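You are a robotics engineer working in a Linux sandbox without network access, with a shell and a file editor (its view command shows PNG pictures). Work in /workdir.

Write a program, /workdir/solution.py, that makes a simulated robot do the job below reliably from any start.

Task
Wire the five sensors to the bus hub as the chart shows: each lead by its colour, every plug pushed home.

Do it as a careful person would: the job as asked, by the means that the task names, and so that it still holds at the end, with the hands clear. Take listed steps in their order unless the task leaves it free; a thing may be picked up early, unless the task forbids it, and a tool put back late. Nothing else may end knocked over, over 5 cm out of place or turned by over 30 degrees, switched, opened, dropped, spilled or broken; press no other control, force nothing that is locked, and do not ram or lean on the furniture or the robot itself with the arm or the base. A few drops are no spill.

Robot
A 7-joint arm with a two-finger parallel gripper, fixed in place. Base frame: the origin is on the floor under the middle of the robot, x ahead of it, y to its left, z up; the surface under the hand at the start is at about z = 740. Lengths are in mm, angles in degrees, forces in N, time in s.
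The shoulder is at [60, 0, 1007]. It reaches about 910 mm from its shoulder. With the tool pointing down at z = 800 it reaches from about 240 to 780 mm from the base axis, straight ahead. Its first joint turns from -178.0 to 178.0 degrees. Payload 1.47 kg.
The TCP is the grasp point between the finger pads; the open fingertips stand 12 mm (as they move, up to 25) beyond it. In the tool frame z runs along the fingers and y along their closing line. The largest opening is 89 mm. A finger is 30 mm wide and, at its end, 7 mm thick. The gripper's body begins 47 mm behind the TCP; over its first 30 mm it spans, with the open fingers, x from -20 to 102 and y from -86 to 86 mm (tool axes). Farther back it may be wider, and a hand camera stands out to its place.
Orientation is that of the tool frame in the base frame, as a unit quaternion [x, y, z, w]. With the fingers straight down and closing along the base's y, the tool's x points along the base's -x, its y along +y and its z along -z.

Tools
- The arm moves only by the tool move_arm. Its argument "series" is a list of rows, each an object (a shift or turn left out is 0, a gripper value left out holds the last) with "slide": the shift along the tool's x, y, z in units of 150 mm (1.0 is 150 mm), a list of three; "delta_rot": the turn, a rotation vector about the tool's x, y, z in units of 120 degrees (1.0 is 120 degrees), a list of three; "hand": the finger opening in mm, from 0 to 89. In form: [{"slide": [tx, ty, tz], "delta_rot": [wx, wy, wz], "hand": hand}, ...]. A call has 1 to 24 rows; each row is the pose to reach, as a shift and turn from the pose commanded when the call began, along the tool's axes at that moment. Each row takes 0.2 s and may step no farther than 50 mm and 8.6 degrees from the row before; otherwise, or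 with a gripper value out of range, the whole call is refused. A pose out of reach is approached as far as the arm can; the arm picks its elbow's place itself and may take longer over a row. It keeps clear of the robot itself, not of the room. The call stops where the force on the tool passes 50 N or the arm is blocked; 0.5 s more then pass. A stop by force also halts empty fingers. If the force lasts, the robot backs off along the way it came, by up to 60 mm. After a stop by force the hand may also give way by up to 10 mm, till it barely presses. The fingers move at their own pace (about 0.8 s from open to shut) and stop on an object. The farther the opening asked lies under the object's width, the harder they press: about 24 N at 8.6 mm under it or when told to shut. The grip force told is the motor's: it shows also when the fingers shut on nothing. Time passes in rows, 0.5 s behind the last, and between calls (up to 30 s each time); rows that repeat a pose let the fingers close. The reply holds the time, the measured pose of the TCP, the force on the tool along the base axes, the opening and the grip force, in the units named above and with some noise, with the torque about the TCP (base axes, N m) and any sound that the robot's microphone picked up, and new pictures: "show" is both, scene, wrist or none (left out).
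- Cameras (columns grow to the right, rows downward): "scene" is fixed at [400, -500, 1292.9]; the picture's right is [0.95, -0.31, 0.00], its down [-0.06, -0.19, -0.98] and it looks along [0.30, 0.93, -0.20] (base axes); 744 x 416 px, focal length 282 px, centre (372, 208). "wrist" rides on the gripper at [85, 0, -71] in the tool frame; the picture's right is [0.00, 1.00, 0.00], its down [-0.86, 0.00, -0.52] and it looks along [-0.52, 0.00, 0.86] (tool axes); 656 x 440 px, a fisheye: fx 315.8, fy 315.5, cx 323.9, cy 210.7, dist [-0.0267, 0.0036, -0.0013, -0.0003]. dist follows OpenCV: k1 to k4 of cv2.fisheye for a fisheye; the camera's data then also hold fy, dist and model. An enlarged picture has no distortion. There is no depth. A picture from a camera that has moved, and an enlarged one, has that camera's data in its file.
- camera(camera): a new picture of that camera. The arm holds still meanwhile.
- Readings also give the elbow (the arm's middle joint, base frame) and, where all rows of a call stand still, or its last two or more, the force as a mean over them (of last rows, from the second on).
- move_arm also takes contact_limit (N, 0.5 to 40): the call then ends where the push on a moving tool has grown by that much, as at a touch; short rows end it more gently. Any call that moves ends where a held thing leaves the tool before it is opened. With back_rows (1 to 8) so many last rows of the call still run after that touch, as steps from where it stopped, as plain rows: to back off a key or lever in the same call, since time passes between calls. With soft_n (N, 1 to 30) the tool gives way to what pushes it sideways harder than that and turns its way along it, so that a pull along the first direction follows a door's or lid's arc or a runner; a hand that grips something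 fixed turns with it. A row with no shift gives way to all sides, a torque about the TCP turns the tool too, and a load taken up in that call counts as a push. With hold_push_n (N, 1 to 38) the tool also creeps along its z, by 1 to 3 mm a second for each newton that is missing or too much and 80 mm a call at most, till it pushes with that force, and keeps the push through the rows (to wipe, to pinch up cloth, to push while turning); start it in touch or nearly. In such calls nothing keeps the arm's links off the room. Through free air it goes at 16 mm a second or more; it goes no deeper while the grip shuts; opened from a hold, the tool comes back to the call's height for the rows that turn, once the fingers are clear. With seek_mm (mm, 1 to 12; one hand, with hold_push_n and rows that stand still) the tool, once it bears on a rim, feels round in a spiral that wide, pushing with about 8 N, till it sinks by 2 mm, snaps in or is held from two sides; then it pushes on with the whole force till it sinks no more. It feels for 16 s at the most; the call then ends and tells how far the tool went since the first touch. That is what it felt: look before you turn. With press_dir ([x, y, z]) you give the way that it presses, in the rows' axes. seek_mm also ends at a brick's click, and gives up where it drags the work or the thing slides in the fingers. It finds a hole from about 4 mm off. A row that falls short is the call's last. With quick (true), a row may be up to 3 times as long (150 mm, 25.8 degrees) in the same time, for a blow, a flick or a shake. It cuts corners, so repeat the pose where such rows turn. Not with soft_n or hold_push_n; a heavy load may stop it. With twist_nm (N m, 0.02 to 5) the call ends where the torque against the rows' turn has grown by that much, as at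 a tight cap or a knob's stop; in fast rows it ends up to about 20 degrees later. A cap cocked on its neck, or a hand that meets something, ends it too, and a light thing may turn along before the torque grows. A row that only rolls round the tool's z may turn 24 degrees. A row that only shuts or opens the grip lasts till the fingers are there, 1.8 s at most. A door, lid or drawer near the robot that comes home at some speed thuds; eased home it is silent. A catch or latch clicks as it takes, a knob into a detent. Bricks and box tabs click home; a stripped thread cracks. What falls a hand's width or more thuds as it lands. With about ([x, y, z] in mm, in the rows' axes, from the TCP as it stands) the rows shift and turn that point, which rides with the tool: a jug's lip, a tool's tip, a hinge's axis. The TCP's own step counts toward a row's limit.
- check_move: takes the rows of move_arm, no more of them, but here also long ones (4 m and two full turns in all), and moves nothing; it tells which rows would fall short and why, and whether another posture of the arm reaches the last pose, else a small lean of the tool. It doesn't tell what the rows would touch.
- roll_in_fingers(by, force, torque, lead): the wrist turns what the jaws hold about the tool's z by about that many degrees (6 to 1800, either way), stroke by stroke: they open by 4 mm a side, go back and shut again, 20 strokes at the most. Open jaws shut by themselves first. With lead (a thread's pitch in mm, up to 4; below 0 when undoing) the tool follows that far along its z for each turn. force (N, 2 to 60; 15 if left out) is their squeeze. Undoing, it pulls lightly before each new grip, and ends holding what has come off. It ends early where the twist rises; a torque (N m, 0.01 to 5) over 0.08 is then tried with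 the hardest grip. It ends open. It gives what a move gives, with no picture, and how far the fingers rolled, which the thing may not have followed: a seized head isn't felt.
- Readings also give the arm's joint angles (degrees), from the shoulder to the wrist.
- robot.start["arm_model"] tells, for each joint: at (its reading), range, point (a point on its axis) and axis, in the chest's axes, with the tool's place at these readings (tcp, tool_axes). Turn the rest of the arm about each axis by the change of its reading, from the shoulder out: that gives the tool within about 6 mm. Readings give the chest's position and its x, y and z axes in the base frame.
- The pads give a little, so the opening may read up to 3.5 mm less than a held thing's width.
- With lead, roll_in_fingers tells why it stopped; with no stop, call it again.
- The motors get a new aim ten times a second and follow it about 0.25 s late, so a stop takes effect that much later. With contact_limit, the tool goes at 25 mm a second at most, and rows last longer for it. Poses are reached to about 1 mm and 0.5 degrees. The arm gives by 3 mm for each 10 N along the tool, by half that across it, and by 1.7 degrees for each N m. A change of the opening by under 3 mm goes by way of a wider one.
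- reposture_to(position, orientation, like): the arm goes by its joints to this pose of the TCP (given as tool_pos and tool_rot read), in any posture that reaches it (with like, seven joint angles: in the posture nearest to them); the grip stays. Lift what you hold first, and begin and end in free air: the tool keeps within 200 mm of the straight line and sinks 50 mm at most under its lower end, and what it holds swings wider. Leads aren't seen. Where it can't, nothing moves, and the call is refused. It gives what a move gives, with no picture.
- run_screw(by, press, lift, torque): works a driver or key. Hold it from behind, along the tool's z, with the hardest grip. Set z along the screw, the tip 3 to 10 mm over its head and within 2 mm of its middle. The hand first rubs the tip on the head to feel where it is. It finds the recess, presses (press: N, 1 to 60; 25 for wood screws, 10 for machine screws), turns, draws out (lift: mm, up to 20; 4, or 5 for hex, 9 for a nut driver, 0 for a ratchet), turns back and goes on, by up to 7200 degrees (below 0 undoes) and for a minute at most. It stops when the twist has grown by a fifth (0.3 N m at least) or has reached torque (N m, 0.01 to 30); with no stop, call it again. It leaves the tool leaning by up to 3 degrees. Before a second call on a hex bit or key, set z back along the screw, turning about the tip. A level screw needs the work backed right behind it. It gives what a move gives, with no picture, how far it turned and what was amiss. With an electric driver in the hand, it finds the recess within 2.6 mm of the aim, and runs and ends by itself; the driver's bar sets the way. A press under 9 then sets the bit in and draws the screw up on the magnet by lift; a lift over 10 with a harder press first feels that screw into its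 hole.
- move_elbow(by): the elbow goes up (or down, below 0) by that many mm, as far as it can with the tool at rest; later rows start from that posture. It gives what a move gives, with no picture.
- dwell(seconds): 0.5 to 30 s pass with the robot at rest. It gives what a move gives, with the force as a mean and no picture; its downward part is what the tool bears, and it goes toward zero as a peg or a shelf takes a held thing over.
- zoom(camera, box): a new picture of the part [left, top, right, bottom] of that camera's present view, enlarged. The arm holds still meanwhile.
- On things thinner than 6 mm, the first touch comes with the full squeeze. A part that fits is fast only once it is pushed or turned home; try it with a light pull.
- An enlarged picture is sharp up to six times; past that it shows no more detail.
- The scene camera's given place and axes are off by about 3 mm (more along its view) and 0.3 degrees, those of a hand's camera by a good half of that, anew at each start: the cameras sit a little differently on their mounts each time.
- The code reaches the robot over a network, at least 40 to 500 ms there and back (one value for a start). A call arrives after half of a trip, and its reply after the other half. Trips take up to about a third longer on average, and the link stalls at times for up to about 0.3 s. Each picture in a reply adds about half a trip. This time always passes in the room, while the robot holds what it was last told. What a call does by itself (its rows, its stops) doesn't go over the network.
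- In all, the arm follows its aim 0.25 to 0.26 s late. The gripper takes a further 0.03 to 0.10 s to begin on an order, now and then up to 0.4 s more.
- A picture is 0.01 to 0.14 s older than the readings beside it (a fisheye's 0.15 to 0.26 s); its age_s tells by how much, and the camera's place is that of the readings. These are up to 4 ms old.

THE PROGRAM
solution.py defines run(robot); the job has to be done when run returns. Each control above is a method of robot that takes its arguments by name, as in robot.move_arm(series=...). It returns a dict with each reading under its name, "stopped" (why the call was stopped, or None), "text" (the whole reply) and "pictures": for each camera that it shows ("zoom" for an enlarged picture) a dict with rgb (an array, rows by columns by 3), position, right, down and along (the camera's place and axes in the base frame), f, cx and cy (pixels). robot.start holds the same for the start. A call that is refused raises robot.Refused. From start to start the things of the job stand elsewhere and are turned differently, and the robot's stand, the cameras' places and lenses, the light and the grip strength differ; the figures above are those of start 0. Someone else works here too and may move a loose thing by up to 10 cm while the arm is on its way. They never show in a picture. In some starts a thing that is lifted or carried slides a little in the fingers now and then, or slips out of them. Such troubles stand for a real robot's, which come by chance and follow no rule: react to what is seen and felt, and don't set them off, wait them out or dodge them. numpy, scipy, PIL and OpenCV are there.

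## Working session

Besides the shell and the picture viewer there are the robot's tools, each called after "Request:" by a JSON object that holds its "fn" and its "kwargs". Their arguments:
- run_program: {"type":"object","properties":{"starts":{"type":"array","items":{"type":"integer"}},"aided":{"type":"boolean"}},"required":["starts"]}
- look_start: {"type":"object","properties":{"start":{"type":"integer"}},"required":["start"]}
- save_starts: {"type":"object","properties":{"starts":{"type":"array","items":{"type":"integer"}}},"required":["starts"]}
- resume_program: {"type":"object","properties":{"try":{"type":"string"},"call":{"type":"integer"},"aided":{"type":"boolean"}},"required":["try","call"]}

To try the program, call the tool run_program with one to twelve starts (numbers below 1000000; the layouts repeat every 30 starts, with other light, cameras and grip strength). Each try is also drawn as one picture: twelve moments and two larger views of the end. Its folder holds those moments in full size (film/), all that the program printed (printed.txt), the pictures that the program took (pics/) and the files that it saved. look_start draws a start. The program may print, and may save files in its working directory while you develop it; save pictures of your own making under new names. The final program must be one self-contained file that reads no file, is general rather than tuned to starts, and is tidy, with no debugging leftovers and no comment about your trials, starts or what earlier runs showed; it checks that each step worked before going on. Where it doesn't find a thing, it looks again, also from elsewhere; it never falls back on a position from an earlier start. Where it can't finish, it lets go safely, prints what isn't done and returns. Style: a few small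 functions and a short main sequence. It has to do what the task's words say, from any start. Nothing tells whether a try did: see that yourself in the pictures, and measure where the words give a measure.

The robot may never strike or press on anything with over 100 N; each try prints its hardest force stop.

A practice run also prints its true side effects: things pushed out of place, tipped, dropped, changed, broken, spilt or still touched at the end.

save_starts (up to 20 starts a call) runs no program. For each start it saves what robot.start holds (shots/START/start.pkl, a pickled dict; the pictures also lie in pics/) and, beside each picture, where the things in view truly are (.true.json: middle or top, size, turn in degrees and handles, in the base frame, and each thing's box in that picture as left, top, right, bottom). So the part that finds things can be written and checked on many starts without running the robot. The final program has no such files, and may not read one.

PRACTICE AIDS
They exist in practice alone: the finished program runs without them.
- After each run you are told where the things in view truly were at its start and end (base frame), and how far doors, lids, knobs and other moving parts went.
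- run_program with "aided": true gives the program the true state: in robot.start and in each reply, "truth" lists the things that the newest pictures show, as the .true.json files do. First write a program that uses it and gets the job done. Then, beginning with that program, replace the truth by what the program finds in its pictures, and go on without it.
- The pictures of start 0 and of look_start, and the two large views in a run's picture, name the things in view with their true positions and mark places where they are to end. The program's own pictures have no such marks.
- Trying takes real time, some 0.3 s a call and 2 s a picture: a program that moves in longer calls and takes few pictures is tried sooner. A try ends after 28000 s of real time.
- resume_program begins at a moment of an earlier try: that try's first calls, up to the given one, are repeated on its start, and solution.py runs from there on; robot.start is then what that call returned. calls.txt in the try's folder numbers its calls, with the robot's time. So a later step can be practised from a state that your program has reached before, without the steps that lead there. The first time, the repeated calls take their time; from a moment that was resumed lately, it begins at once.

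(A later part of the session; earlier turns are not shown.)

Request:
{"fn": "run_program", "kwargs": {"starts": [155,156,163,162,161,173,179,178,167,157,171,153], "aided": true}}

```text
start 155: the program ran to its end; ended at 1530 s after 703 calls; force stops 0; side effects: none; picture: runs/019_start155/film.png
truly, at the start (base frame, mm): red lead middle [207.0, 441.0, 743.0]; red plug middle [228.0, 569.0, 746.0], turned -22.0 degrees; red plug middle [274.0, 552.0, 746.0], turned -17.0 degrees; yellow lead middle [328.0, 207.0, 741.0]; yellow plug middle [378.0, 326.0, 746.0], turned -34.0 degrees; yellow plug middle [418.0, 300.0, 746.0], turned -34.0 degrees; green lead middle [321.0, 387.0, 742.0]; green plug middle [419.0, 472.0, 746.0], turned -60.0 degrees; green plug middle [443.0, 431.0, 746.0], turned -60.0 degrees; blue lead middle [77.0, 623.0, 742.0]; blue plug middle [137.0, 738.0, 746.0], turned -38.0 degrees; blue plug middle [175.0, 708.0, 746.0], turned -38.0 degrees; black lead middle [251.0, 478.0, 744.0]; black plug middle [343.0, 582.0, 746.0], turned -51.0 degrees; black plug middle [361.0, 527.0, 746.0], turned -43.0 degrees
truly, at the end (base frame, mm): red lead middle [217.0, 572.0, 757.0]; red plug middle [260.0, 698.0, 772.0], turned -45.0 degrees; red plug middle [317.0, 642.0, 772.0], turned -45.0 degrees; yellow lead middle [356.0, 451.0, 754.0]; yellow plug middle [342.0, 617.0, 772.0], turned -45.0 degrees; yellow plug middle [522.0, 437.0, 772.0], turned -45.0 degrees; green lead middle [207.0, 587.0, 761.0]; green plug middle [211.0, 748.0, 772.0], turned -45.0 degrees; green plug middle [366.0, 592.0, 772.0], turned -45.0 degrees; blue lead middle [404.0, 401.0, 756.0]; blue plug middle [391.0, 568.0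, 772.0], turned -45.0 degrees; blue plug middle [571.0, 387.0, 772.0], turned -45.0 degrees; black lead middle [357.0, 427.0, 753.0]; black plug middle [416.0, 543.0, 772.0], turned -45.0 degrees; black plug middle [472.0, 486.0, 772.0], turned -45.0 degrees
All ten plugs are home.

start 156: the program ran to its end; ended at 1331 s after 598 calls; force stops 0; side effects: none; picture: runs/019_start156/film.png
truly, at the start (base frame, mm): red lead middle [226.0, 464.0, 742.0]; red plug middle [336.0, 533.0, 746.0], turned -69.0 degrees; red plug middle [354.0, 488.0, 746.0], turned -69.0 degrees; yellow lead middle [510.0, 241.0, 743.0]; yellow plug middle [589.0, 343.0, 746.0], turned -48.0 degrees; yellow plug middle [621.0, 307.0, 746.0], turned -48.0 degrees; green lead middle [447.0, 278.0, 743.0]; green plug middle [466.0, 406.0, 746.0], turned -17.0 degrees; green plug middle [512.0, 391.0, 746.0], turned -25.0 degrees; blue lead middle [174.0, 532.0, 742.0]; blue plug middle [243.0, 642.0, 746.0], turned -43.0 degrees; blue plug middle [278.0, 610.0, 746.0], turned -43.0 degrees; black lead middle [335.0, 377.0, 742.0]; black plug middle [413.0, 481.0, 746.0], turned -47.0 degrees; black plug middle [446.0, 446.0, 746.0], turned -47.0 degrees; orange brush block middle [81.0, 682.0, 777.0], turned -45.0 degrees
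truly, at the end (base frame, mm): red lead middle [273.0, 509.0, 754.0]; red plug middle [331.0, 628.0, 772.0], turned -45.0 degrees; red plug middle [387.0, 571.0, 772.0], turned -45.0 degrees; yellow lead middle [429.0, 379.0, 754.0]; yellow plug middle [412.0, 547.0, 772.0], turned -45.0 degrees; yellow plug middle [592.0, 366.0, 772.0], turned -45.0 degrees; green lead middle [279.0, 517.0, 757.0]; green plug middle [281.0, 677.0, 772.0], turned -45.0 degrees; green plug middle [437.0, 522.0, 772.0], turned -45.0 degrees; blue lead middle [475.0, 330.0, 757.0]; blue plug middle [462.0, 497.0, 772.0], turned -45.0 degrees; blue plug middle [642.0, 317.0, 772.0], turned -45.0 degrees; black lead middle [424.0, 357.0, 754.0]; black plug middle [486.0, 472.0, 772.0], turned -45.0 degrees; black plug middle [543.0, 415.0, 772.0], turned -44.0 degrees; brown stock carton middle [891.0, 276.0, 760.0], turned -42.0 degrees
All ten plugs are home.

start 163: the program ran to its end; ended at 1010 s after 512 calls; force stops 0; side effects: none; picture: runs/019_start163/film.png
truly, at the start (base frame, mm): red lead middle [284.0, 327.0, 742.0]; red plug middle [317.0, 452.0, 746.0], turned -25.0 degrees; red plug middle [360.0, 432.0, 746.0], turned -25.0 degrees; yellow lead middle [399.0, 189.0, 742.0]; yellow plug middle [476.0, 293.0, 746.0], turned -47.0 degrees; yellow plug middle [509.0, 258.0, 746.0], turned -47.0 degrees; green lead middle [448.0, 234.0, 747.0]; green plug middle [529.0, 331.0, 746.0], turned -50.0 degrees; green plug middle [560.0, 295.0, 746.0], turned -50.0 degrees; blue lead middle [202.0, 454.0, 742.0]; blue plug middle [243.0, 577.0, 746.0], turned -29.0 degrees; blue plug middle [285.0, 554.0, 746.0], turned -29.0 degrees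; black lead middle [382.0, 371.0, 742.0]; black plug middle [439.0, 488.0, 746.0], turned -37.0 degrees; black plug middle [478.0, 459.0, 746.0], turned -37.0 degrees; knurled ring nut middle [39.0, 590.0, 746.0], turned -45.0 degrees
truly, at the end (base frame, mm): red lead middle [304.0, 477.0, 754.0]; red plug middle [366.0, 593.0, 772.0], turned -45.0 degrees; red plug middle [423.0, 536.0, 772.0], turned -45.0 degrees; yellow lead middle [461.0, 345.0, 755.0]; yellow plug middle [448.0, 511.0, 772.0], turned -45.0 degrees; yellow plug middle [628.0, 331.0, 772.0], turned -45.0 degrees; green lead middle [311.0, 486.0, 760.0]; green plug middle [317.0, 642.0, 772.0], turned -45.0 degrees; green plug middle [472.0, 486.0, 772.0], turned -45.0 degrees; blue lead middle [509.0, 295.0, 757.0]; blue plug middle [497.0, 462.0, 772.0], turned -45.0 degrees; blue plug middle [677.0, 281.0, 772.0], turned -45.0 degrees; black lead middle [459.0, 323.0, 754.0]; black plug middle [522.0, 437.0, 772.0], turned -45.0 degrees; black plug middle [578.0, 380.0, 772.0], turned -45.0 degrees
All ten plugs are home.

start 162: the program ran to its end; ended at 1044 s after 562 calls; force stops 0; side effects: none; picture: runs/019_start162/film.png
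truly, at the start (base frame, mm): red lead middle [240.0, 492.0, 742.0]; red plug middle [319.0, 595.0, 746.0], turned -48.0 degrees; red plug middle [351.0, 559.0, 746.0], turned -48.0 degrees; yellow lead middle [309.0, 221.0, 741.0]; yellow plug middle [420.0, 271.0, 746.0], turned -74.0 degrees; yellow plug middle [437.0, 256.0, 746.0], turned -71.0 degrees; green lead middle [333.0, 318.0, 742.0]; green plug middle [400.0, 425.0, 746.0], turned -52.0 degrees; green plug middle [440.0, 396.0, 746.0], turned -41.0 degrees; blue lead middle [115.0, 566.0, 742.0]; blue plug middle [229.0, 628.0, 746.0], turned -72.0 degrees; blue plug middle [244.0, 583.0, 746.0], turned -72.0 degrees; black lead middle [354.0, 396.0, 743.0]; black plug middle [441.0, 498.0, 746.0], turned -48.0 degrees; black plug middle [465.0, 455.0, 746.0], turned -46.0 degrees
truly, at the end (base frame, mm): red lead middle [297.0, 560.0, 771.0]; red plug middle [296.0, 663.0, 772.0], turned -45.0 degrees; red plug middle [352.0, 607.0, 772.0], turned -45.0 degrees; yellow lead middle [391.0, 413.0, 772.0]; yellow plug middle [377.0, 582.0, 772.0], turned -45.0 degrees; yellow plug middle [557.0, 402.0, 772.0], turned -46.0 degrees; green lead middle [245.0, 551.0, 758.0]; green plug middle [246.0, 713.0, 772.0], turned -45.0 degrees; green plug middle [402.0, 557.0, 772.0], turned -45.0 degrees; blue lead middle [438.0, 365.0, 771.0]; blue plug middle [426.0, 532.0, 772.0], turned -45.0 degrees; blue plug middle [607.0, 352.0, 772.0], turned -45.0 degrees; black lead middle [399.0, 405.0, 759.0]; black plug middle [451.0, 508.0, 772.0], turned 135.0 degrees; black plug middle [508.0, 451.0, 772.0], turned 135.0 degrees
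All ten plugs are home.

start 161: the program ran to its end; ended at 1063 s after 484 calls; force stops 0; side effects: none; picture: runs/019_start161/film.png
truly, at the start (base frame, mm): red lead middle [94.0, 491.0, 744.0]; red plug middle [202.0, 567.0, 746.0], turned -55.0 degrees; red plug middle [215.0, 520.0, 746.0], turned -63.0 degrees; yellow lead middle [396.0, 230.0, 742.0]; yellow plug middle [487.0, 323.0, 746.0], turned -55.0 degrees; yellow plug middle [515.0, 284.0, 746.0], turned -55.0 degrees; green lead middle [268.0, 328.0, 742.0]; green plug middle [353.0, 427.0, 746.0], turned -51.0 degrees; green plug middle [383.0, 389.0, 746.0], turned -51.0 degrees; blue lead middle [105.0, 468.0, 743.0]; blue plug middle [97.0, 598.0, 746.0], turned -13.0 degrees; blue plug middle [146.0, 592.0, 746.0], turned -8.0 degrees; black lead middle [247.0, 436.0, 742.0]; black plug middle [312.0, 549.0, 746.0], turned -40.0 degrees; black plug middle [348.0, 518.0, 746.0], turned -40.0 degrees; orange brush block middle [-25.0, 718.0, 777.0], turned -45.0 degrees
truly, at the end (base frame, mm): red lead middle [168.0, 543.0, 757.0]; red plug middle [281.0, 607.0, 772.0], turned 135.0 degrees; red plug middle [225.0, 663.0, 772.0], turned 135.0 degrees; yellow lead middle [319.0, 415.0, 756.0]; yellow plug middle [306.0, 582.0, 772.0], turned -45.0 degrees; yellow plug middle [486.0, 402.0, 772.0], turned -45.0 degrees; green lead middle [173.0, 552.0, 758.0]; green plug middle [175.0, 713.0, 772.0], turned -45.0 degrees; green plug middle [331.0, 557.0, 772.0], turned -45.0 degrees; blue lead middle [369.0, 366.0, 756.0]; blue plug middle [356.0, 532.0, 772.0], turned -45.0 degrees; blue plug middle [536.0, 352.0, 772.0], turned -45.0 degrees; black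 lead middle [320.0, 391.0, 753.0]; black plug middle [380.0, 508.0, 772.0], turned -45.0 degrees; black plug middle [437.0, 451.0, 772.0], turned -45.0 degrees; brown stock carton middle [785.0, 311.0, 760.0], turned -42.0 degrees
All ten plugs are home.

start 173: the program ran to its end; ended at 1002 s after 476 calls; force stops 0; side effects: none; picture: runs/019_start173/film.png
truly, at the start (base frame, mm): red lead middle [144.0, 549.0, 742.0]; red plug middle [249.0, 631.0, 746.0], turned -73.0 degrees; red plug middle [264.0, 585.0, 746.0], turned -73.0 degrees; yellow lead middle [296.0, 275.0, 744.0]; yellow plug middle [417.0, 321.0, 746.0], turned -75.0 degrees; yellow plug middle [427.0, 274.0, 746.0], turned -80.0 degrees; green lead middle [239.0, 280.0, 743.0]; green plug middle [288.0, 402.0, 746.0], turned -34.0 degrees; green plug middle [327.0, 373.0, 746.0], turned -34.0 degrees; blue lead middle [51.0, 588.0, 742.0]; blue plug middle [165.0, 650.0, 746.0], turned -72.0 degrees; blue plug middle [180.0, 604.0, 746.0], turned -72.0 degrees; black lead middle [226.0, 432.0, 742.0]; black plug middle [327.0, 514.0, 746.0], turned -62.0 degrees; black plug middle [350.0, 472.0, 746.0], turned -62.0 degrees
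truly, at the end (base frame, mm): red lead middle [177.0, 536.0, 754.0]; red plug middle [225.0, 663.0, 772.0], turned -45.0 degrees; red plug middle [281.0, 607.0, 772.0], turned -45.0 degrees; yellow lead middle [320.0, 416.0, 756.0]; yellow plug middle [306.0, 582.0, 772.0], turned -40.0 degrees; yellow plug middle [486.0, 402.0, 772.0], turned -45.0 degrees; green lead middle [173.0, 552.0, 757.0]; green plug middle [175.0, 713.0, 772.0], turned -45.0 degrees; green plug middle [331.0, 557.0, 772.0], turned -45.0 degrees; blue lead middle [368.0, 366.0, 756.0]; blue plug middle [356.0, 532.0, 772.0], turned -45.0 degrees; blue plug middle [536.0, 352.0, 772.0], turned -45.0 degrees; black lead middle [318.0, 393.0, 753.0]; black plug middle [380.0, 508.0, 772.0], turned -45.0 degrees; black plug middle [437.0, 451.0, 772.0], turned -45.0 degrees; brown stock carton middle [785.0, 311.0, 760.0], turned -42.0 degrees
All ten plugs are home.

start 179: the program ran to its end; ended at 992 s after 470 calls; force stops 0; side effects: none; picture: runs/019_start179/film.png
truly, at the start (base frame, mm): red lead middle [168.0, 580.0, 744.0]; red plug middle [279.0, 660.0, 746.0], turned -62.0 degrees; red plug middle [290.0, 599.0, 746.0], turned -66.0 degrees; yellow lead middle [444.0, 255.0, 742.0]; yellow plug middle [444.0, 385.0, 746.0], turned -11.0 degrees; yellow plug middle [491.0, 376.0, 746.0], turned -11.0 degrees; green lead middle [300.0, 352.0, 742.0]; green plug middle [373.0, 459.0, 746.0], turned -45.0 degrees; green plug middle [407.0, 425.0, 746.0], turned -45.0 degrees; blue lead middle [198.0, 587.0, 743.0]; blue plug middle [240.0, 707.0, 746.0], turned -10.0 degrees; black lead middle [201.0, 427.0, 742.0]; black plug middle [266.0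, 540.0, 746.0], turned -40.0 degrees; black plug middle [302.0, 509.0, 746.0], turned -40.0 degrees; yellow sensor frame middle [684.0, -69.0, 786.0], turned 45.0 degrees
truly, at the end (base frame, mm): red lead middle [201.0, 581.0, 757.0]; red plug middle [317.0, 642.0, 772.0], turned 135.0 degrees; red plug middle [260.0, 698.0, 772.0], turned 135.0 degrees; yellow lead middle [355.0, 451.0, 754.0]; yellow plug middle [342.0, 617.0, 772.0], turned -45.0 degrees; yellow plug middle [522.0, 437.0, 772.0], turned -45.0 degrees; green lead middle [208.0, 587.0, 759.0]; green plug middle [211.0, 748.0, 772.0], turned -45.0 degrees; green plug middle [366.0, 593.0, 772.0], turned -45.0 degrees; blue lead middle [404.0, 401.0, 758.0]; blue plug middle [391.0, 568.0, 772.0], turned -45.0 degrees; blue plug middle [571.0, 387.0, 772.0], turned -45.0 degrees; black lead middle [358.0, 423.0, 754.0]; black plug middle [416.0, 543.0, 772.0], turned -45.0 degrees; black plug middle [472.0, 486.0, 772.0], turned -45.0 degrees
All ten plugs are home.

start 178: the program ran to its end; ended at 1252 s after 542 calls; force stops 0; side effects: none; picture: runs/019_start178/film.png
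truly, at the start (base frame, mm): red lead middle [362.0, 191.0, 742.0]; red plug middle [468.0, 265.0, 746.0], turned -66.0 degrees; red plug middle [488.0, 221.0, 746.0], turned -66.0 degrees; yellow lead middle [430.0, -137.0, 742.0]; yellow plug middle [554.0, -101.0, 746.0], turned -85.0 degrees; yellow plug middle [559.0, -149.0, 746.0], turned -85.0 degrees; green lead middle [400.0, 18.0, 742.0]; green plug middle [522.0, 62.0, 746.0], turned -81.0 degrees; green plug middle [530.0, 14.0, 746.0], turned -81.0 degrees; blue lead middle [307.0, 390.0, 742.0]; blue plug middle [433.0, 356.0, 746.0], turned -116.0 degrees; blue plug middle [412.0, 313.0, 746.0], turned -116.0 degrees; black lead middle [430.0, 240.0, 747.0]; black plug middle [556.0, 215.0, 746.0], turned -113.0 degrees; black plug middle [537.0, 171.0, 746.0], turned -113.0 degrees
truly, at the end (base frame, mm): red lead middle [453.0, 267.0, 754.0]; red plug middle [578.0, 310.0, 772.0], turned -90.0 degrees; red plug middle [578.0, 230.0, 772.0], turned -90.0 degrees; yellow lead middle [469.0, 68.0, 758.0]; yellow plug middle [578.0, 195.0, 772.0], turned -90.0 degrees; yellow plug middle [578.0, -60.0, 772.0], turned -90.0 degrees; green lead middle [462.0, 268.0, 758.0]; green plug middle [578.0, 380.0, 772.0], turned -90.0 degrees; green plug middle [578.0, 160.0, 772.0], turned -90.0 degrees; blue lead middle [469.0, 1.0, 758.0]; blue plug middle [578.0, 125.0, 772.0], turned -90.0 degrees; blue plug middle [578.0, -130.0, 772.0], turned -90.0 degrees; black lead middle [454.0, 53.0, 755.0]; black plug middle [578.0, 90.0, 772.0], turned -90.0 degrees; black plug middle [578.0, 10.0, 772.0], turned -90.0 degrees
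All ten plugs are home.

start 167: the program ran to its end; ended at 828 s after 439 calls; force stops 0; side effects: none; picture: runs/019_start167/film.png
truly, at the start (base frame, mm): red lead middle [182.0, 494.0, 742.0]; red plug middle [297.0, 554.0, 746.0], turned -73.0 degrees; red plug middle [311.0, 508.0, 746.0], turned -73.0 degrees; yellow lead middle [446.0, 193.0, 742.0]; yellow plug middle [554.0, 266.0, 746.0], turned -67.0 degrees; yellow plug middle [573.0, 222.0, 746.0], turned -67.0 degrees; green lead middle [348.0, 239.0, 743.0]; green plug middle [450.0, 317.0, 746.0], turned -61.0 degrees; green plug middle [475.0, 276.0, 746.0], turned -64.0 degrees; blue lead middle [79.0, 605.0, 742.0]; blue plug middle [197.0, 665.0, 746.0], turned -83.0 degrees; blue plug middle [203.0, 617.0, 746.0], turned -83.0 degrees; black lead middle [358.0, 319.0, 743.0]; black plug middle [407.0, 440.0, 746.0], turned -32.0 degrees; black plug middle [448.0, 413.0, 746.0], turned -32.0 degrees
truly, at the end (base frame, mm): red lead middle [237.0, 474.0, 754.0]; red plug middle [296.0, 593.0, 772.0], turned -45.0 degrees; red plug middle [352.0, 536.0, 772.0], turned -45.0 degrees; yellow lead middle [390.0, 344.0, 757.0]; yellow plug middle [377.0, 511.0, 772.0], turned -45.0 degrees; yellow plug middle [557.0, 331.0, 772.0], turned -45.0 degrees; green lead middle [244.0, 482.0, 757.0]; green plug middle [246.0, 642.0, 772.0], turned -45.0 degrees; green plug middle [402.0, 486.0, 772.0], turned -45.0 degrees; blue lead middle [442.0, 293.0, 757.0]; blue plug middle [426.0, 462.0, 772.0], turned -45.0 degrees; blue plug middle [607.0, 281.0, 772.0], turned -45.0 degrees; black lead middle [390.0, 321.0, 755.0]; black plug middle [451.0, 437.0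, 772.0], turned -45.0 degrees; black plug middle [508.0, 380.0, 772.0], turned 148.0 degrees
All ten plugs are home.

start 157: the program ran to its end; ended at 1004 s after 517 calls; force stops 0; side effects: none; picture: runs/019_start157/film.png
truly, at the start (base frame, mm): red lead middle [285.0, 424.0, 742.0]; red plug middle [309.0, 552.0, 746.0], turned -21.0 degrees; red plug middle [354.0, 534.0, 746.0], turned -21.0 degrees; yellow lead middle [471.0, 220.0, 742.0]; yellow plug middle [558.0, 316.0, 746.0], turned -53.0 degrees; yellow plug middle [588.0, 278.0, 746.0], turned -53.0 degrees; green lead middle [258.0, 281.0, 742.0]; green plug middle [339.0, 383.0, 746.0], turned -49.0 degrees; green plug middle [370.0, 346.0, 746.0], turned -49.0 degrees; blue lead middle [159.0, 494.0, 742.0]; blue plug middle [191.0, 620.0, 746.0], turned -25.0 degrees; blue plug middle [235.0, 600.0, 746.0], turned -25.0 degrees; black lead middle [365.0, 362.0, 746.0]; black plug middle [379.0, 489.0, 746.0], turned -15.0 degrees; black plug middle [425.0, 476.0, 746.0], turned -15.0 degrees
truly, at the end (base frame, mm): red lead middle [275.0, 507.0, 753.0]; red plug middle [331.0, 628.0, 772.0], turned -45.0 degrees; red plug middle [387.0, 571.0, 772.0], turned -45.0 degrees; yellow lead middle [426.0, 380.0, 755.0]; yellow plug middle [412.0, 546.0, 772.0], turned -45.0 degrees; yellow plug middle [592.0, 366.0, 772.0], turned -45.0 degrees; green lead middle [279.0, 516.0, 757.0]; green plug middle [281.0, 677.0, 772.0], turned -45.0 degrees; green plug middle [437.0, 522.0, 772.0], turned -45.0 degrees; blue lead middle [473.0, 331.0, 758.0]; blue plug middle [462.0, 497.0, 772.0], turned -45.0 degrees; blue plug middle [642.0, 317.0, 772.0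], turned -45.0 degrees; black lead middle [424.0, 358.0, 755.0]; black plug middle [486.0, 472.0, 772.0], turned -45.0 degrees; black plug middle [543.0, 416.0, 772.0], turned -45.0 degrees
All ten plugs are home.

start 171: the program ran to its end; ended at 1267 s after 607 calls; force stops 0; side effects: none; picture: runs/019_start171/film.png
truly, at the start (base frame, mm): red lead middle [270.0, 348.0, 743.0]; red plug middle [284.0, 482.0, 746.0], turned -16.0 degrees; red plug middle [326.0, 460.0, 746.0], turned -16.0 degrees; yellow lead middle [458.0, 230.0, 744.0]; yellow plug middle [544.0, 338.0, 746.0], turned -49.0 degrees; yellow plug middle [569.0, 282.0, 746.0], turned -45.0 degrees; green lead middle [469.0, 267.0, 743.0]; green plug middle [482.0, 395.0, 746.0], turned -18.0 degrees; green plug middle [529.0, 384.0, 746.0], turned -14.0 degrees; blue lead middle [185.0, 488.0, 742.0]; blue plug middle [204.0, 617.0, 746.0], turned -19.0 degrees; blue plug middle [250.0, 601.0, 746.0], turned -19.0 degrees; black lead middle [328.0, 320.0, 743.0]; black plug middle [384.0, 433.0, 746.0], turned -39.0 degrees; black plug middle [426.0, 410.0, 746.0], turned -38.0 degrees; knurled ring nut middle [4.0, 626.0, 746.0], turned -45.0 degrees
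truly, at the end (base frame, mm): red lead middle [271.0, 511.0, 754.0]; red plug middle [331.0, 628.0, 772.0], turned -45.0 degrees; red plug middle [387.0, 571.0, 772.0], turned -45.0 degrees; yellow lead middle [425.0, 380.0, 757.0]; yellow plug middle [412.0, 547.0, 772.0], turned -45.0 degrees; yellow plug middle [592.0, 366.0, 772.0], turned -45.0 degrees; green lead middle [277.0, 519.0, 758.0]; green plug middle [281.0, 677.0, 772.0], turned -45.0 degrees; green plug middle [437.0, 522.0, 772.0], turned -45.0 degrees; blue lead middle [474.0, 331.0, 757.0]; blue plug middle [462.0, 497.0, 772.0], turned -45.0 degrees; blue plug middle [642.0, 317.0, 772.0], turned -45.0 degrees; black lead middle [428.0, 353.0, 753.0]; black plug middle [486.0, 472.0, 772.0], turned -45.0 degrees; black plug middle [542.0, 416.0, 772.0], turned -46.0 degrees; brown stock carton middle [891.0, 276.0, 760.0], turned -42.0 degrees
All ten plugs are home.

start 153: the program ran to its end; ended at 1048 s after 534 calls; force stops 0; side effects: none; picture: runs/019_start153/film.png
truly, at the start (base frame, mm): red lead middle [405.0, 246.0, 742.0]; red plug middle [532.0, 274.0, 746.0], turned -88.0 degrees; red plug middle [533.0, 226.0, 746.0], turned -88.0 degrees; yellow lead middle [310.0, -38.0, 742.0]; yellow plug middle [439.0, -48.0, 746.0], turned -105.0 degrees; yellow plug middle [427.0, -94.0, 746.0], turned -105.0 degrees; green lead middle [348.0, 41.0, 742.0]; green plug middle [475.0, 70.0, 746.0], turned -88.0 degrees; green plug middle [476.0, 22.0, 746.0], turned -88.0 degrees; blue lead middle [378.0, 380.0, 742.0]; blue plug middle [507.0, 395.0, 746.0], turned -94.0 degrees; blue plug middle [504.0, 347.0, 746.0], turned -94.0 degrees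; black lead middle [424.0, 172.0, 742.0]; black plug middle [554.0, 179.0, 746.0], turned -98.0 degrees; black plug middle [547.0, 131.0, 746.0], turned -98.0 degrees; orange brush block middle [440.0, 525.0, 777.0], turned -90.0 degrees
truly, at the end (base frame, mm): red lead middle [452.0, 268.0, 754.0]; red plug middle [578.0, 310.0, 772.0], turned -90.0 degrees; red plug middle [578.0, 230.0, 772.0], turned -90.0 degrees; yellow lead middle [470.0, 68.0, 757.0]; yellow plug middle [578.0, 195.0, 772.0], turned -90.0 degrees; yellow plug middle [578.0, -60.0, 772.0], turned -90.0 degrees; green lead middle [462.0, 270.0, 757.0]; green plug middle [578.0, 380.0, 772.0], turned -90.0 degrees; green plug middle [578.0, 160.0, 772.0], turned -90.0 degrees; blue lead middle [469.0, -2.0, 756.0]; blue plug middle [578.0, 125.0, 772.0], turned -90.0 degrees; blue plug middle [578.0, -130.0, 772.0], turned -90.0 degrees; black lead middle [453.0, 48.0, 753.0]; black plug middle [578.0, 90.0, 772.0], turned -90.0 degrees; black plug middle [578.0, 10.0, 772.0], turned -90.0 degrees
All ten plugs are home.
```

```bash
cd /workdir; ls; cat mk.sh; wc -l src/*; cat src/10_head.py src/00_dbg.py src/20_arm.py src/30_rail.py
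```

```text
base.py
cam.py
cl.py
col.npy
d_plan.py
ex1.py
ex2.py
ex3.py
ex4.py
ex5.py
ex6.py
ex7.py
ex8.py
ex9.py
exbase.py
kin.py
lay.pkl
lay.py
lg.py
lg.sh
lib.py
lp.py
mk.sh
mont.py
old_60_plan.py
ortho.py
pics
runs
shots
solution.py
src
src_v1
src_v2
start0
t_bench.py
t_cal.py
t_chart.py
t_col.py
t_fit.py
t_hue.py
t_lay.py
t_plan.py
t_port.py
t_rail.py
t_see.py
t_top.py
tr.py
uniq.py
v
vm.py
#!/bin/sh
cat src/10_head.py src/00_dbg.py src/[2-8]*.py "$@" > solution.py
   40 src/00_dbg.py
  110 src/10_head.py
   99 src/20_arm.py
  135 src/30_rail.py
  149 src/40_see.py
   63 src/50_lead.py
   74 src/60_plan.py
  169 src/70_hand.py
   73 src/75_lift.py
  165 src/80_job.py
 1077 total
"""Wire the five sensors to the bus hub as the chart behind the rail shows."""
from collections import namedtuple

import cv2
import numpy as np
from scipy import ndimage
from scipy.optimize import least_squares
from scipy.spatial.transform import Rotation as Rot

UP = np.array([0.0, 0.0, 1.0])
SHOULDER = np.array([60.0, 0.0, 1007.0])
NOMINAL_BENCH = 740.0

# The rail: each port's place along it from port 3, and the heights over the bench (mm).
PORTS = dict(zip("AB12345CDE", (-220, -150, -70, -35, 0, 35, 70, 150, 220, 290)))
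PORT_HEIGHT, LABEL_HEIGHT, LABEL_BACK = 32.0, 55.9, 17.2
BENCH_EDGE = 388 + 333j

# A plug: a square body with a pin. Its place is the middle of the body's front face.
BODY_WIDTH, BODY_LENGTH, PIN_LENGTH = 12.0, 28.0, 14.0
HUES = {"red": 27, "yellow": 85, "green": 177, "blue": 241}
COLOURS = (*HUES, "black")

# A cable: its width, its length from a plug to the bend, and each colour's darkness, redness and yellowness.
CABLE_WIDTH, LEG = 3.0, 215.0
CABLE_LOOKS = np.array([(0.55, 0.42, 0.25), (0.28, 0.09, 0.37), (0.46, -0.23, 0.08), (0.45, -0.09, -0.32), (0.85, 0.02, 0.05)])

# The chart draws the rail to scale; the middle of the row of wires under its boxes, by the rail.
CHART_WIRES, CHART_LEAN, CHART_SCALE = (35, -161, 202), 28, 0.68

# The fingers, nearly shut: how far they stand beyond the TCP, and half their width.
FINGER_REACH, FINGER_HALF = 24.5, 15.0
AJAR, NARROW = 22.0, 15.0
CAMERA_MOUNT = np.array([85.0, 0.0, -71.0])

# From where the bench is looked over: along the rail, out from it, and the hand's turn.
SURVEY_VIEWS = ((180, 150, 180), (-110, 150, 180), (-110, 290, 180), (180, 290, 180),
                (35, 190, 180), (-270, 200, 200), (320, 200, 160))
MOST_MOVES = 20


def ahead(heading):
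    return np.array([np.cos(np.radians(heading)), np.sin(np.radians(heading)), 0.0])


def rightward(heading):
    return ahead(heading - 90)


def heading_of(vector):
    return np.degrees(np.arctan2(vector[1], vector[0]))


def wrap(angle):
    return (angle + 180) % 360 - 180


def tool_axes(heading, pitch=0.0):
    """Fingers down with the camera facing along heading; pitch leans the fingertips forward."""
    down = np.column_stack([-ahead(heading), -rightward(heading), -UP])
    return Rot.from_rotvec(rightward(heading) * pitch, degrees=True).as_matrix() @ down


# ---------------------------------------------------------------- camera geometry

def camera_axes(cam):
    return np.array([cam["right"], cam["down"], cam["along"]], float)


def remounted(cam, error):
    """The picture with its camera shifted (mm) and turned (degrees) in the camera's own axes."""
    axes = camera_axes(cam)
    right, down, along = Rot.from_rotvec(error[3:], degrees=True).as_matrix() @ axes
    return dict(cam, position=cam["position"] + error[:3] @ axes, right=right, down=down, along=along)


def project(cam, points):
    x, y, z = np.moveaxis((np.asarray(points, float) - cam["position"]) @ camera_axes(cam).T, -1, 0)
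    if cam.get("model") == "fisheye":
        radius = np.hypot(x, y) + 1e-9
        angle = np.arctan2(radius, z)
        scale = angle * np.polyval([*cam["dist"][::-1], 1], angle ** 2) / radius
    else:
        scale = 1 / np.maximum(z, 1e-3)
    return np.stack([cam["cx"] + cam["f"] * x * scale, cam["cy"] + cam.get("fy", cam["f"]) * y * scale], -1)


def grid(origin, across, up, xs, ys):
    return origin + xs[None, :, None] * across + ys[:, None, None] * up


def sample(cam, image, points):
    """The image's values at a grid of points in the room."""
    uv = project(cam, points).astype(np.float32)
    return cv2.remap(image, uv[..., 0], uv[..., 1], cv2.INTER_LINEAR, borderMode=cv2.BORDER_REPLICATE)


def unhidden(cam, points):
    """Whether points show in a whole hand picture, clear of its rim and of the open gripper."""
    u, v = np.moveaxis(project(cam, points) - [cam["cx"], cam["cy"]], -1, 0)
    return (v > 4 - cam["cy"]) & (np.hypot(u, v) < 305) & ((v < 22) | (v < 110) & (abs(u) > 175))


def log_grey(cam):
    return np.log(cam["rgb"].mean(2).astype(np.float32) + 25)


def blur(image, sigma):
    return cv2.GaussianBlur(np.asarray(image, np.float32), (0, 0), sigma)

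import pickle, time
_LOG = open('log.txt', 'w'); _PICS = []; _T = [0.0]
def dbg(*a):
    print(f'{_T[0]:.0f}', *[np.round(x, 2).tolist() if isinstance(x, (np.ndarray, float, np.floating)) else x for x in a], file=_LOG, flush=True)
def dbg_reply(arm):
    r = arm.reply; _T[0] = r['t']
    ex = [l for l in r['text'].split('\n') if l.split(':')[0] not in ('t', 'tool_pos', 'tool_rot', 'ft_force', 'ft_torque', 'opening', 'grasp_force', 'joint angles', 'elbow', 'chest position', 'chest axes', 'mean force') and not l.startswith('joints')]
    print('      .', r['t'], r['tool_pos'], 'F', np.round(arm.force, 1).tolist(), 'o', r['opening'], 'q', np.round(r['joint angles']).astype(int).tolist(), [e[:110] for e in ex] or '', file=_LOG, flush=True)
def dbg_pic(arm, cam):
    n = len(_PICS); _PICS.append(0)
    arm.truth = getattr(arm.robot, 'truth', None)
    d = {k: v for k, v in cam.items() if k != 'rgb'}
    d.update(png=cv2.imencode('.png', cam['rgb'])[1].tobytes(), pos=arm.pos, axes=arm.axes, opening=arm.opening, truth=arm.truth, t=_T[0], rail=getattr(arm, 'dbg_rail', None))
    with open('pics.pkl', 'ab') as f: pickle.dump(d, f)
    dbg('pic', n, cam.get('model', 'zoom'))
    cam['n'] = n
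    return cam
class Spy:
    def __init__(s, r): s._r = r; s.start = r.start; s.Refused = r.Refused; s.truth = r.start.get('truth'); s.calls = 0
    def __getattr__(s, n):
        def f(**k):
            s.calls += 1
            o = getattr(s._r, n)(**k)
            if 'truth' in o: s.truth = o['truth']
            return o
        return f
def dbg_plan(costs, to_go):
    st = [0] * to_go.ndim; out = []
    for _ in range(20):
        opts = []
        for this, (axis, lift, lay, plug) in costs.items():
            B = lambda a, s: np.broadcast_to(a, to_go.shape)[tuple(s)]
            for k in range(1, to_go.shape[axis]):
                s2 = list(st); s2[axis] = k; last = k == to_go.shape[axis] - 1
                c = B(plug, st) if last else B(lift, st) + B(lay, s2)
                opts.append((c + to_go[tuple(s2)], c, s2, COLOURS[this][:3] + ('' if last else f'>{LANES[k-1]:.0f}')))
        best = min(opts, key=lambda o: o[0])
        if not np.isfinite(best[0]): break
        st = best[2]; out.append(f'{best[3]}({best[1]:.1f})')
    dbg('plan', round(float(to_go.flat[0]), 1), len(out), ' '.join(out))

# ---------------------------------------------------------------- the arm

class Arm:
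    """Moves the tool to poses in the base frame and takes pictures with the hand's camera."""

    def __init__(self, robot):
        self.robot = robot
        self.mount_error = np.zeros(6)
        self.heard = ""
        self.note(robot.start)

    def note(self, reply):
        self.reply = reply
        self.pos = np.array(reply["tool_pos"], float)
        self.axes = Rot.from_quat(reply["tool_rot"]).as_matrix()
        self.force = np.array(reply.get("mean force", reply["ft_force"]), float)
        self.opening = reply["opening"]
        self.heard += " ".join(line for line in reply["text"].splitlines() if line.startswith("heard"))
        dbg_reply(self)  #DBG

    def rows(self, poses, step=45.0, turn=8.0):
        """Rows that lead from the present pose through the poses along straight lines."""
        rows, pos, axes = [], self.pos, self.axes
        for next_pos, next_axes in poses:
            spin = Rot.from_matrix(axes.T @ next_axes).as_rotvec()
            count = int(max(np.linalg.norm(next_pos - pos) / step, np.degrees(np.linalg.norm(spin)) / turn)) + 1
            for part in np.arange(1, count + 1) / count:
                slide = self.axes.T @ (pos + part * (next_pos - pos) - self.pos)
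                rot = Rot.from_matrix(self.axes.T @ axes) * Rot.from_rotvec(part * spin)
                rows.append({"slide": (slide / 150).tolist(), "delta_rot": (rot.as_rotvec(degrees=True) / 120).tolist()})
            pos, axes = next_pos, next_axes
        return rows

    def follow(self, poses, hand=None, step=45.0, **options):
        """Straight moves through the poses; true unless they were stopped."""
        for _ in range(6):
            rows = self.rows(poses, step)
            series = [row if hand is None else dict(row, hand=hand) for row in (rows + rows[-1:])[:24]]
            self.note(self.robot.move_arm(series=series, **options))
            if self.reply["stopped"] or len(rows) < 24:
                break
            poses = poses[-1:]
        return not self.reply["stopped"]

    def go(self, pos, axes=None, **options):
        return self.follow([(pos, self.axes if axes is None else axes)], **options)

    def settle(self, pos, axes, within=0.5):
        """Correct the pose until the readings agree with it."""
        for _ in range(4):
            turn = np.degrees(Rot.from_matrix(self.axes.T @ axes).magnitude())
            if np.linalg.norm(pos - self.pos) < within and turn < within:
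                break
            self.go(pos, axes)

    def grip(self, opening):
        self.note(self.robot.move_arm(series=[{"hand": opening}] * 2))

    def look(self):
        self.note(self.robot.dwell(seconds=0.5))
        return dbg_pic(self, remounted(self.robot.camera(camera="wrist")["pictures"]["wrist"], self.mount_error))

    def zoom(self, cam, middle, half):
        """An enlarged picture of the part of the present view about a pixel."""
        size = np.array(cam["rgb"].shape[1::-1])
        middle = np.clip(middle, half, size - half)
        box = np.r_[middle - half, middle + half].astype(int).tolist()
        return dbg_pic(self, remounted(self.robot.zoom(camera="wrist", box=box)["pictures"]["zoom"], self.mount_error))

    def travel(self, pos, axes):
        """Take the empty hand through free air to a pose, by the joints and with the elbow up."""
        bearing = heading_of(pos - SHOULDER)
        like = [bearing, 20, 0, 100, 0, 65, wrap(bearing - heading_of(axes[:, 1]) + 270)]
        try:
            self.note(self.robot.reposture_to(position=pos.tolist(), like=like,
                                              orientation=Rot.from_matrix(axes).as_quat().tolist()))
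        except self.robot.Refused as why:
            dbg('refused', why)  #DBG
            return False
        return not self.reply["stopped"]


def wrist_allows(pos, heading):
    """The hand's heading, turned a little where the last joint would be at its end."""
    twist = wrap(heading - heading_of(pos - SHOULDER))
    return heading + np.copysign(max(0, 10 - abs(twist)), twist)


def view_over(arm, point, heading):
    """A picture from 200 mm straight above a point."""
    axes = tool_axes(wrist_allows(point, heading), -12)
    arm.travel(point + 200 * UP - axes @ CAMERA_MOUNT, axes)
    return arm.look()


def stretch(pos, axes):
    """How far the wrist is from the shoulder."""
    return np.linalg.norm(pos - 247 * axes[:, 2] - SHOULDER)

# ---------------------------------------------------------------- the rail

class Rail:
    """The rail's pose: port 3's mouth, and the heading in which plugs go in."""

    def __init__(self, origin, heading):
        self.origin, self.heading = np.array(origin, float), heading
        self.inward, self.along = ahead(heading), rightward(heading)
        self.bench = self.origin[2] - PORT_HEIGHT

    def at(self, along, out, height):
        """The point so far along the rail, out from its face and over the bench."""
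        return self.origin + along * self.along - out * self.inward + (height - PORT_HEIGHT) * UP

    def local(self, point):
        offset = point - self.origin
        return np.array([offset @ self.along, -offset @ self.inward, offset[2] + PORT_HEIGHT])

    def place(self, point):
        return complex(*self.local(point)[:2])

    def on_bench(self, places, height):
        places = np.asarray(places)[..., None]
        return self.at(places.real, places.imag, height)

    def port(self, name):
        return self.at(PORTS[name], 0, PORT_HEIGHT)

    def label(self, name):
        return self.at(PORTS[name], -LABEL_BACK, LABEL_HEIGHT)


def spot_rail(cam):
    """The best match for the row of white labels on top of the rail, and its score."""
    res = 2.5
    along, back = np.meshgrid(np.arange(-240, 310, res), np.arange(-15, 16, res))
    pattern = np.where(abs(along) < 92, 0.2, 0.35)
    for name, place in PORTS.items():
        if name.isalpha():
            pattern[abs(along - place) < 23] = 0.5
        pattern[(abs(along - place) < 11) & (abs(back) < 11)] = 0.85
    pattern = blur(pattern, 1) - blur(pattern, 5)
    grey, found = log_grey(cam), []
    xs, ys = np.arange(-650, 650, res), np.arange(350, 850, res)
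    facing = heading_of(cam["position"] + 150 * ahead(heading_of(cam["along"])))
    for heading in np.arange(facing - 60, facing + 60, 2.0):
        points = grid((NOMINAL_BENCH + LABEL_HEIGHT) * UP, rightward(heading), ahead(heading), xs, ys)
        top = sample(cam, grey, points)
        top = blur(top, 1) - blur(top, 5)
        energy = cv2.matchTemplate(top * top, np.ones_like(pattern), cv2.TM_CCORR) + 0.002 * pattern.size
        match = cv2.matchTemplate(top, pattern, cv2.TM_CCORR) / np.sqrt(energy) / np.linalg.norm(pattern)
        _, score, _, (x, y) = cv2.minMaxLoc(match)
        mouth = points[y + 6, x + 96] - LABEL_BACK * ahead(heading) + (PORT_HEIGHT - LABEL_HEIGHT) * UP
        found.append((score, Rail(mouth, heading)))
    return max(found, key=lambda item: item[0])


def mark_offset(cam, grey, centre, across, up, is_ring, search):
    """Where a port's ring or its top label truly lies near centre, or None."""
    res = 0.4
    half = 27 if is_ring else 35
    x, y = np.meshgrid(*[np.arange(-half, half + 1) * res] * 2)
    size = np.hypot(x, y) if is_ring else np.maximum(abs(x), abs(y))
    shape = (size < 7.5) - 0.7 * (size < 2.4) if is_ring else (size < 11) - 0.3 * (size < 7)
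    reach = int(search / res)
    span = np.arange(-half - reach, half + reach + 1) * res
    match = cv2.matchTemplate(sample(cam, grey, grid(centre, across, up, span, span)), blur(shape, 1.5),
                              cv2.TM_CCOEFF_NORMED)
    _, score, _, (i, j) = cv2.minMaxLoc(match)
    if score < 0.65 or min(i, j) == 0 or max(i, j) == 2 * reach:
        return None
    dx, dy = (0.5 * (a - c) / (a - 2 * b + c - 1e-9) for a, b, c in (match[j, i - 1:i + 2], match[j - 1:j + 2, i]))
    return centre + res * ((i + dx - reach) * across + (j + dy - reach) * up)


def fit_rail(views, rail):
    """Fit the rail's pose and the camera's mounting error to the marks; also gives how many agree."""
    state = np.r_[rail.origin, rail.heading, np.zeros(6)]
    agree = 0
    for search, kinds in ((14, [Rail.label]), (4, [Rail.label, Rail.port]), (2, [Rail.label, Rail.port])):
        seen = []
        for index, view in enumerate(views):
            cam, grey = remounted(view, state[4:]), log_grey(view)
            for kind in kinds:
                up = UP if kind is Rail.port else rail.inward
                for name in PORTS:
                    if unhidden(cam, kind(rail, name)):
                        point = mark_offset(cam, grey, kind(rail, name), rail.along, up, kind is Rail.port, search)
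                        if point is not None:
                            seen.append((index, kind, name, project(cam, point)))
        if len(seen) < 12:
            return rail, state[4:], 0

        def misfit(x):
            cams, guess = [remounted(view, x[4:]) for view in views], Rail(x[:3], x[3])
            pixels = [project(cams[index], kind(guess, name)) - uv for index, kind, name, uv in seen]
            return np.r_[np.ravel(pixels) / 0.3, x[4:] / [1.5, 1.5, 2.5, 0.17, 0.17, 0.17]]

        fit = least_squares(misfit, state, loss="soft_l1")
        state, rail = fit.x, Rail(fit.x[:3], fit.x[3])
        agree = np.sum(np.hypot(*fit.fun[:-6].reshape(-1, 2).T) < 4)
    dbg('rail', np.round(state, 2).tolist(), agree, len(seen), 'rms', (0.3 * np.sqrt((fit.fun[:-6] ** 2).mean())).round(2))  #DBG
    return rail, state[4:], agree


def view_from(arm, rail, along, out, height, turn=0.0, pitch=0.0):
    pos = rail.at(along, out, height)
    arm.travel(pos, tool_axes(wrist_allows(pos, rail.heading + turn), pitch))
    return arm.look()


def find_rail(arm):
    """Look round for the rail, then measure it, and the camera's mounting, from close by."""
    bearing = heading_of(arm.pos - SHOULDER)
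    for turn in (None, 0, -35, 35, -70, 70, -105, 105):
        if turn is not None:
            arm.travel(460 * ahead(bearing + turn) + (NOMINAL_BENCH + 310) * UP, tool_axes(bearing + turn - 15))
        score, rail = spot_rail(arm.look())
        dbg('spot', turn, score, rail.origin, rail.heading)  #DBG
        if score < 0.45:
            continue
        views = [view_from(arm, rail, 35, 85, 270)]
        score, rail = spot_rail(views[0])
        dbg('spot again', score, rail.origin, rail.heading)  #DBG
        if score < 0.45:
            continue
        for pose in ((-90, 60, 135, 20, 15), (30, 110, 150, -10, 30), (170, 50, 135, -35, 10),
                     (140, 30, 150, 180, -5), (-60, 30, 150, 180, -5)):
            views.append(view_from(arm, rail, *pose))
        rail, error, agree = fit_rail(views, rail)
        if agree >= 30:
            arm.mount_error = error
            return rail
    return None
```

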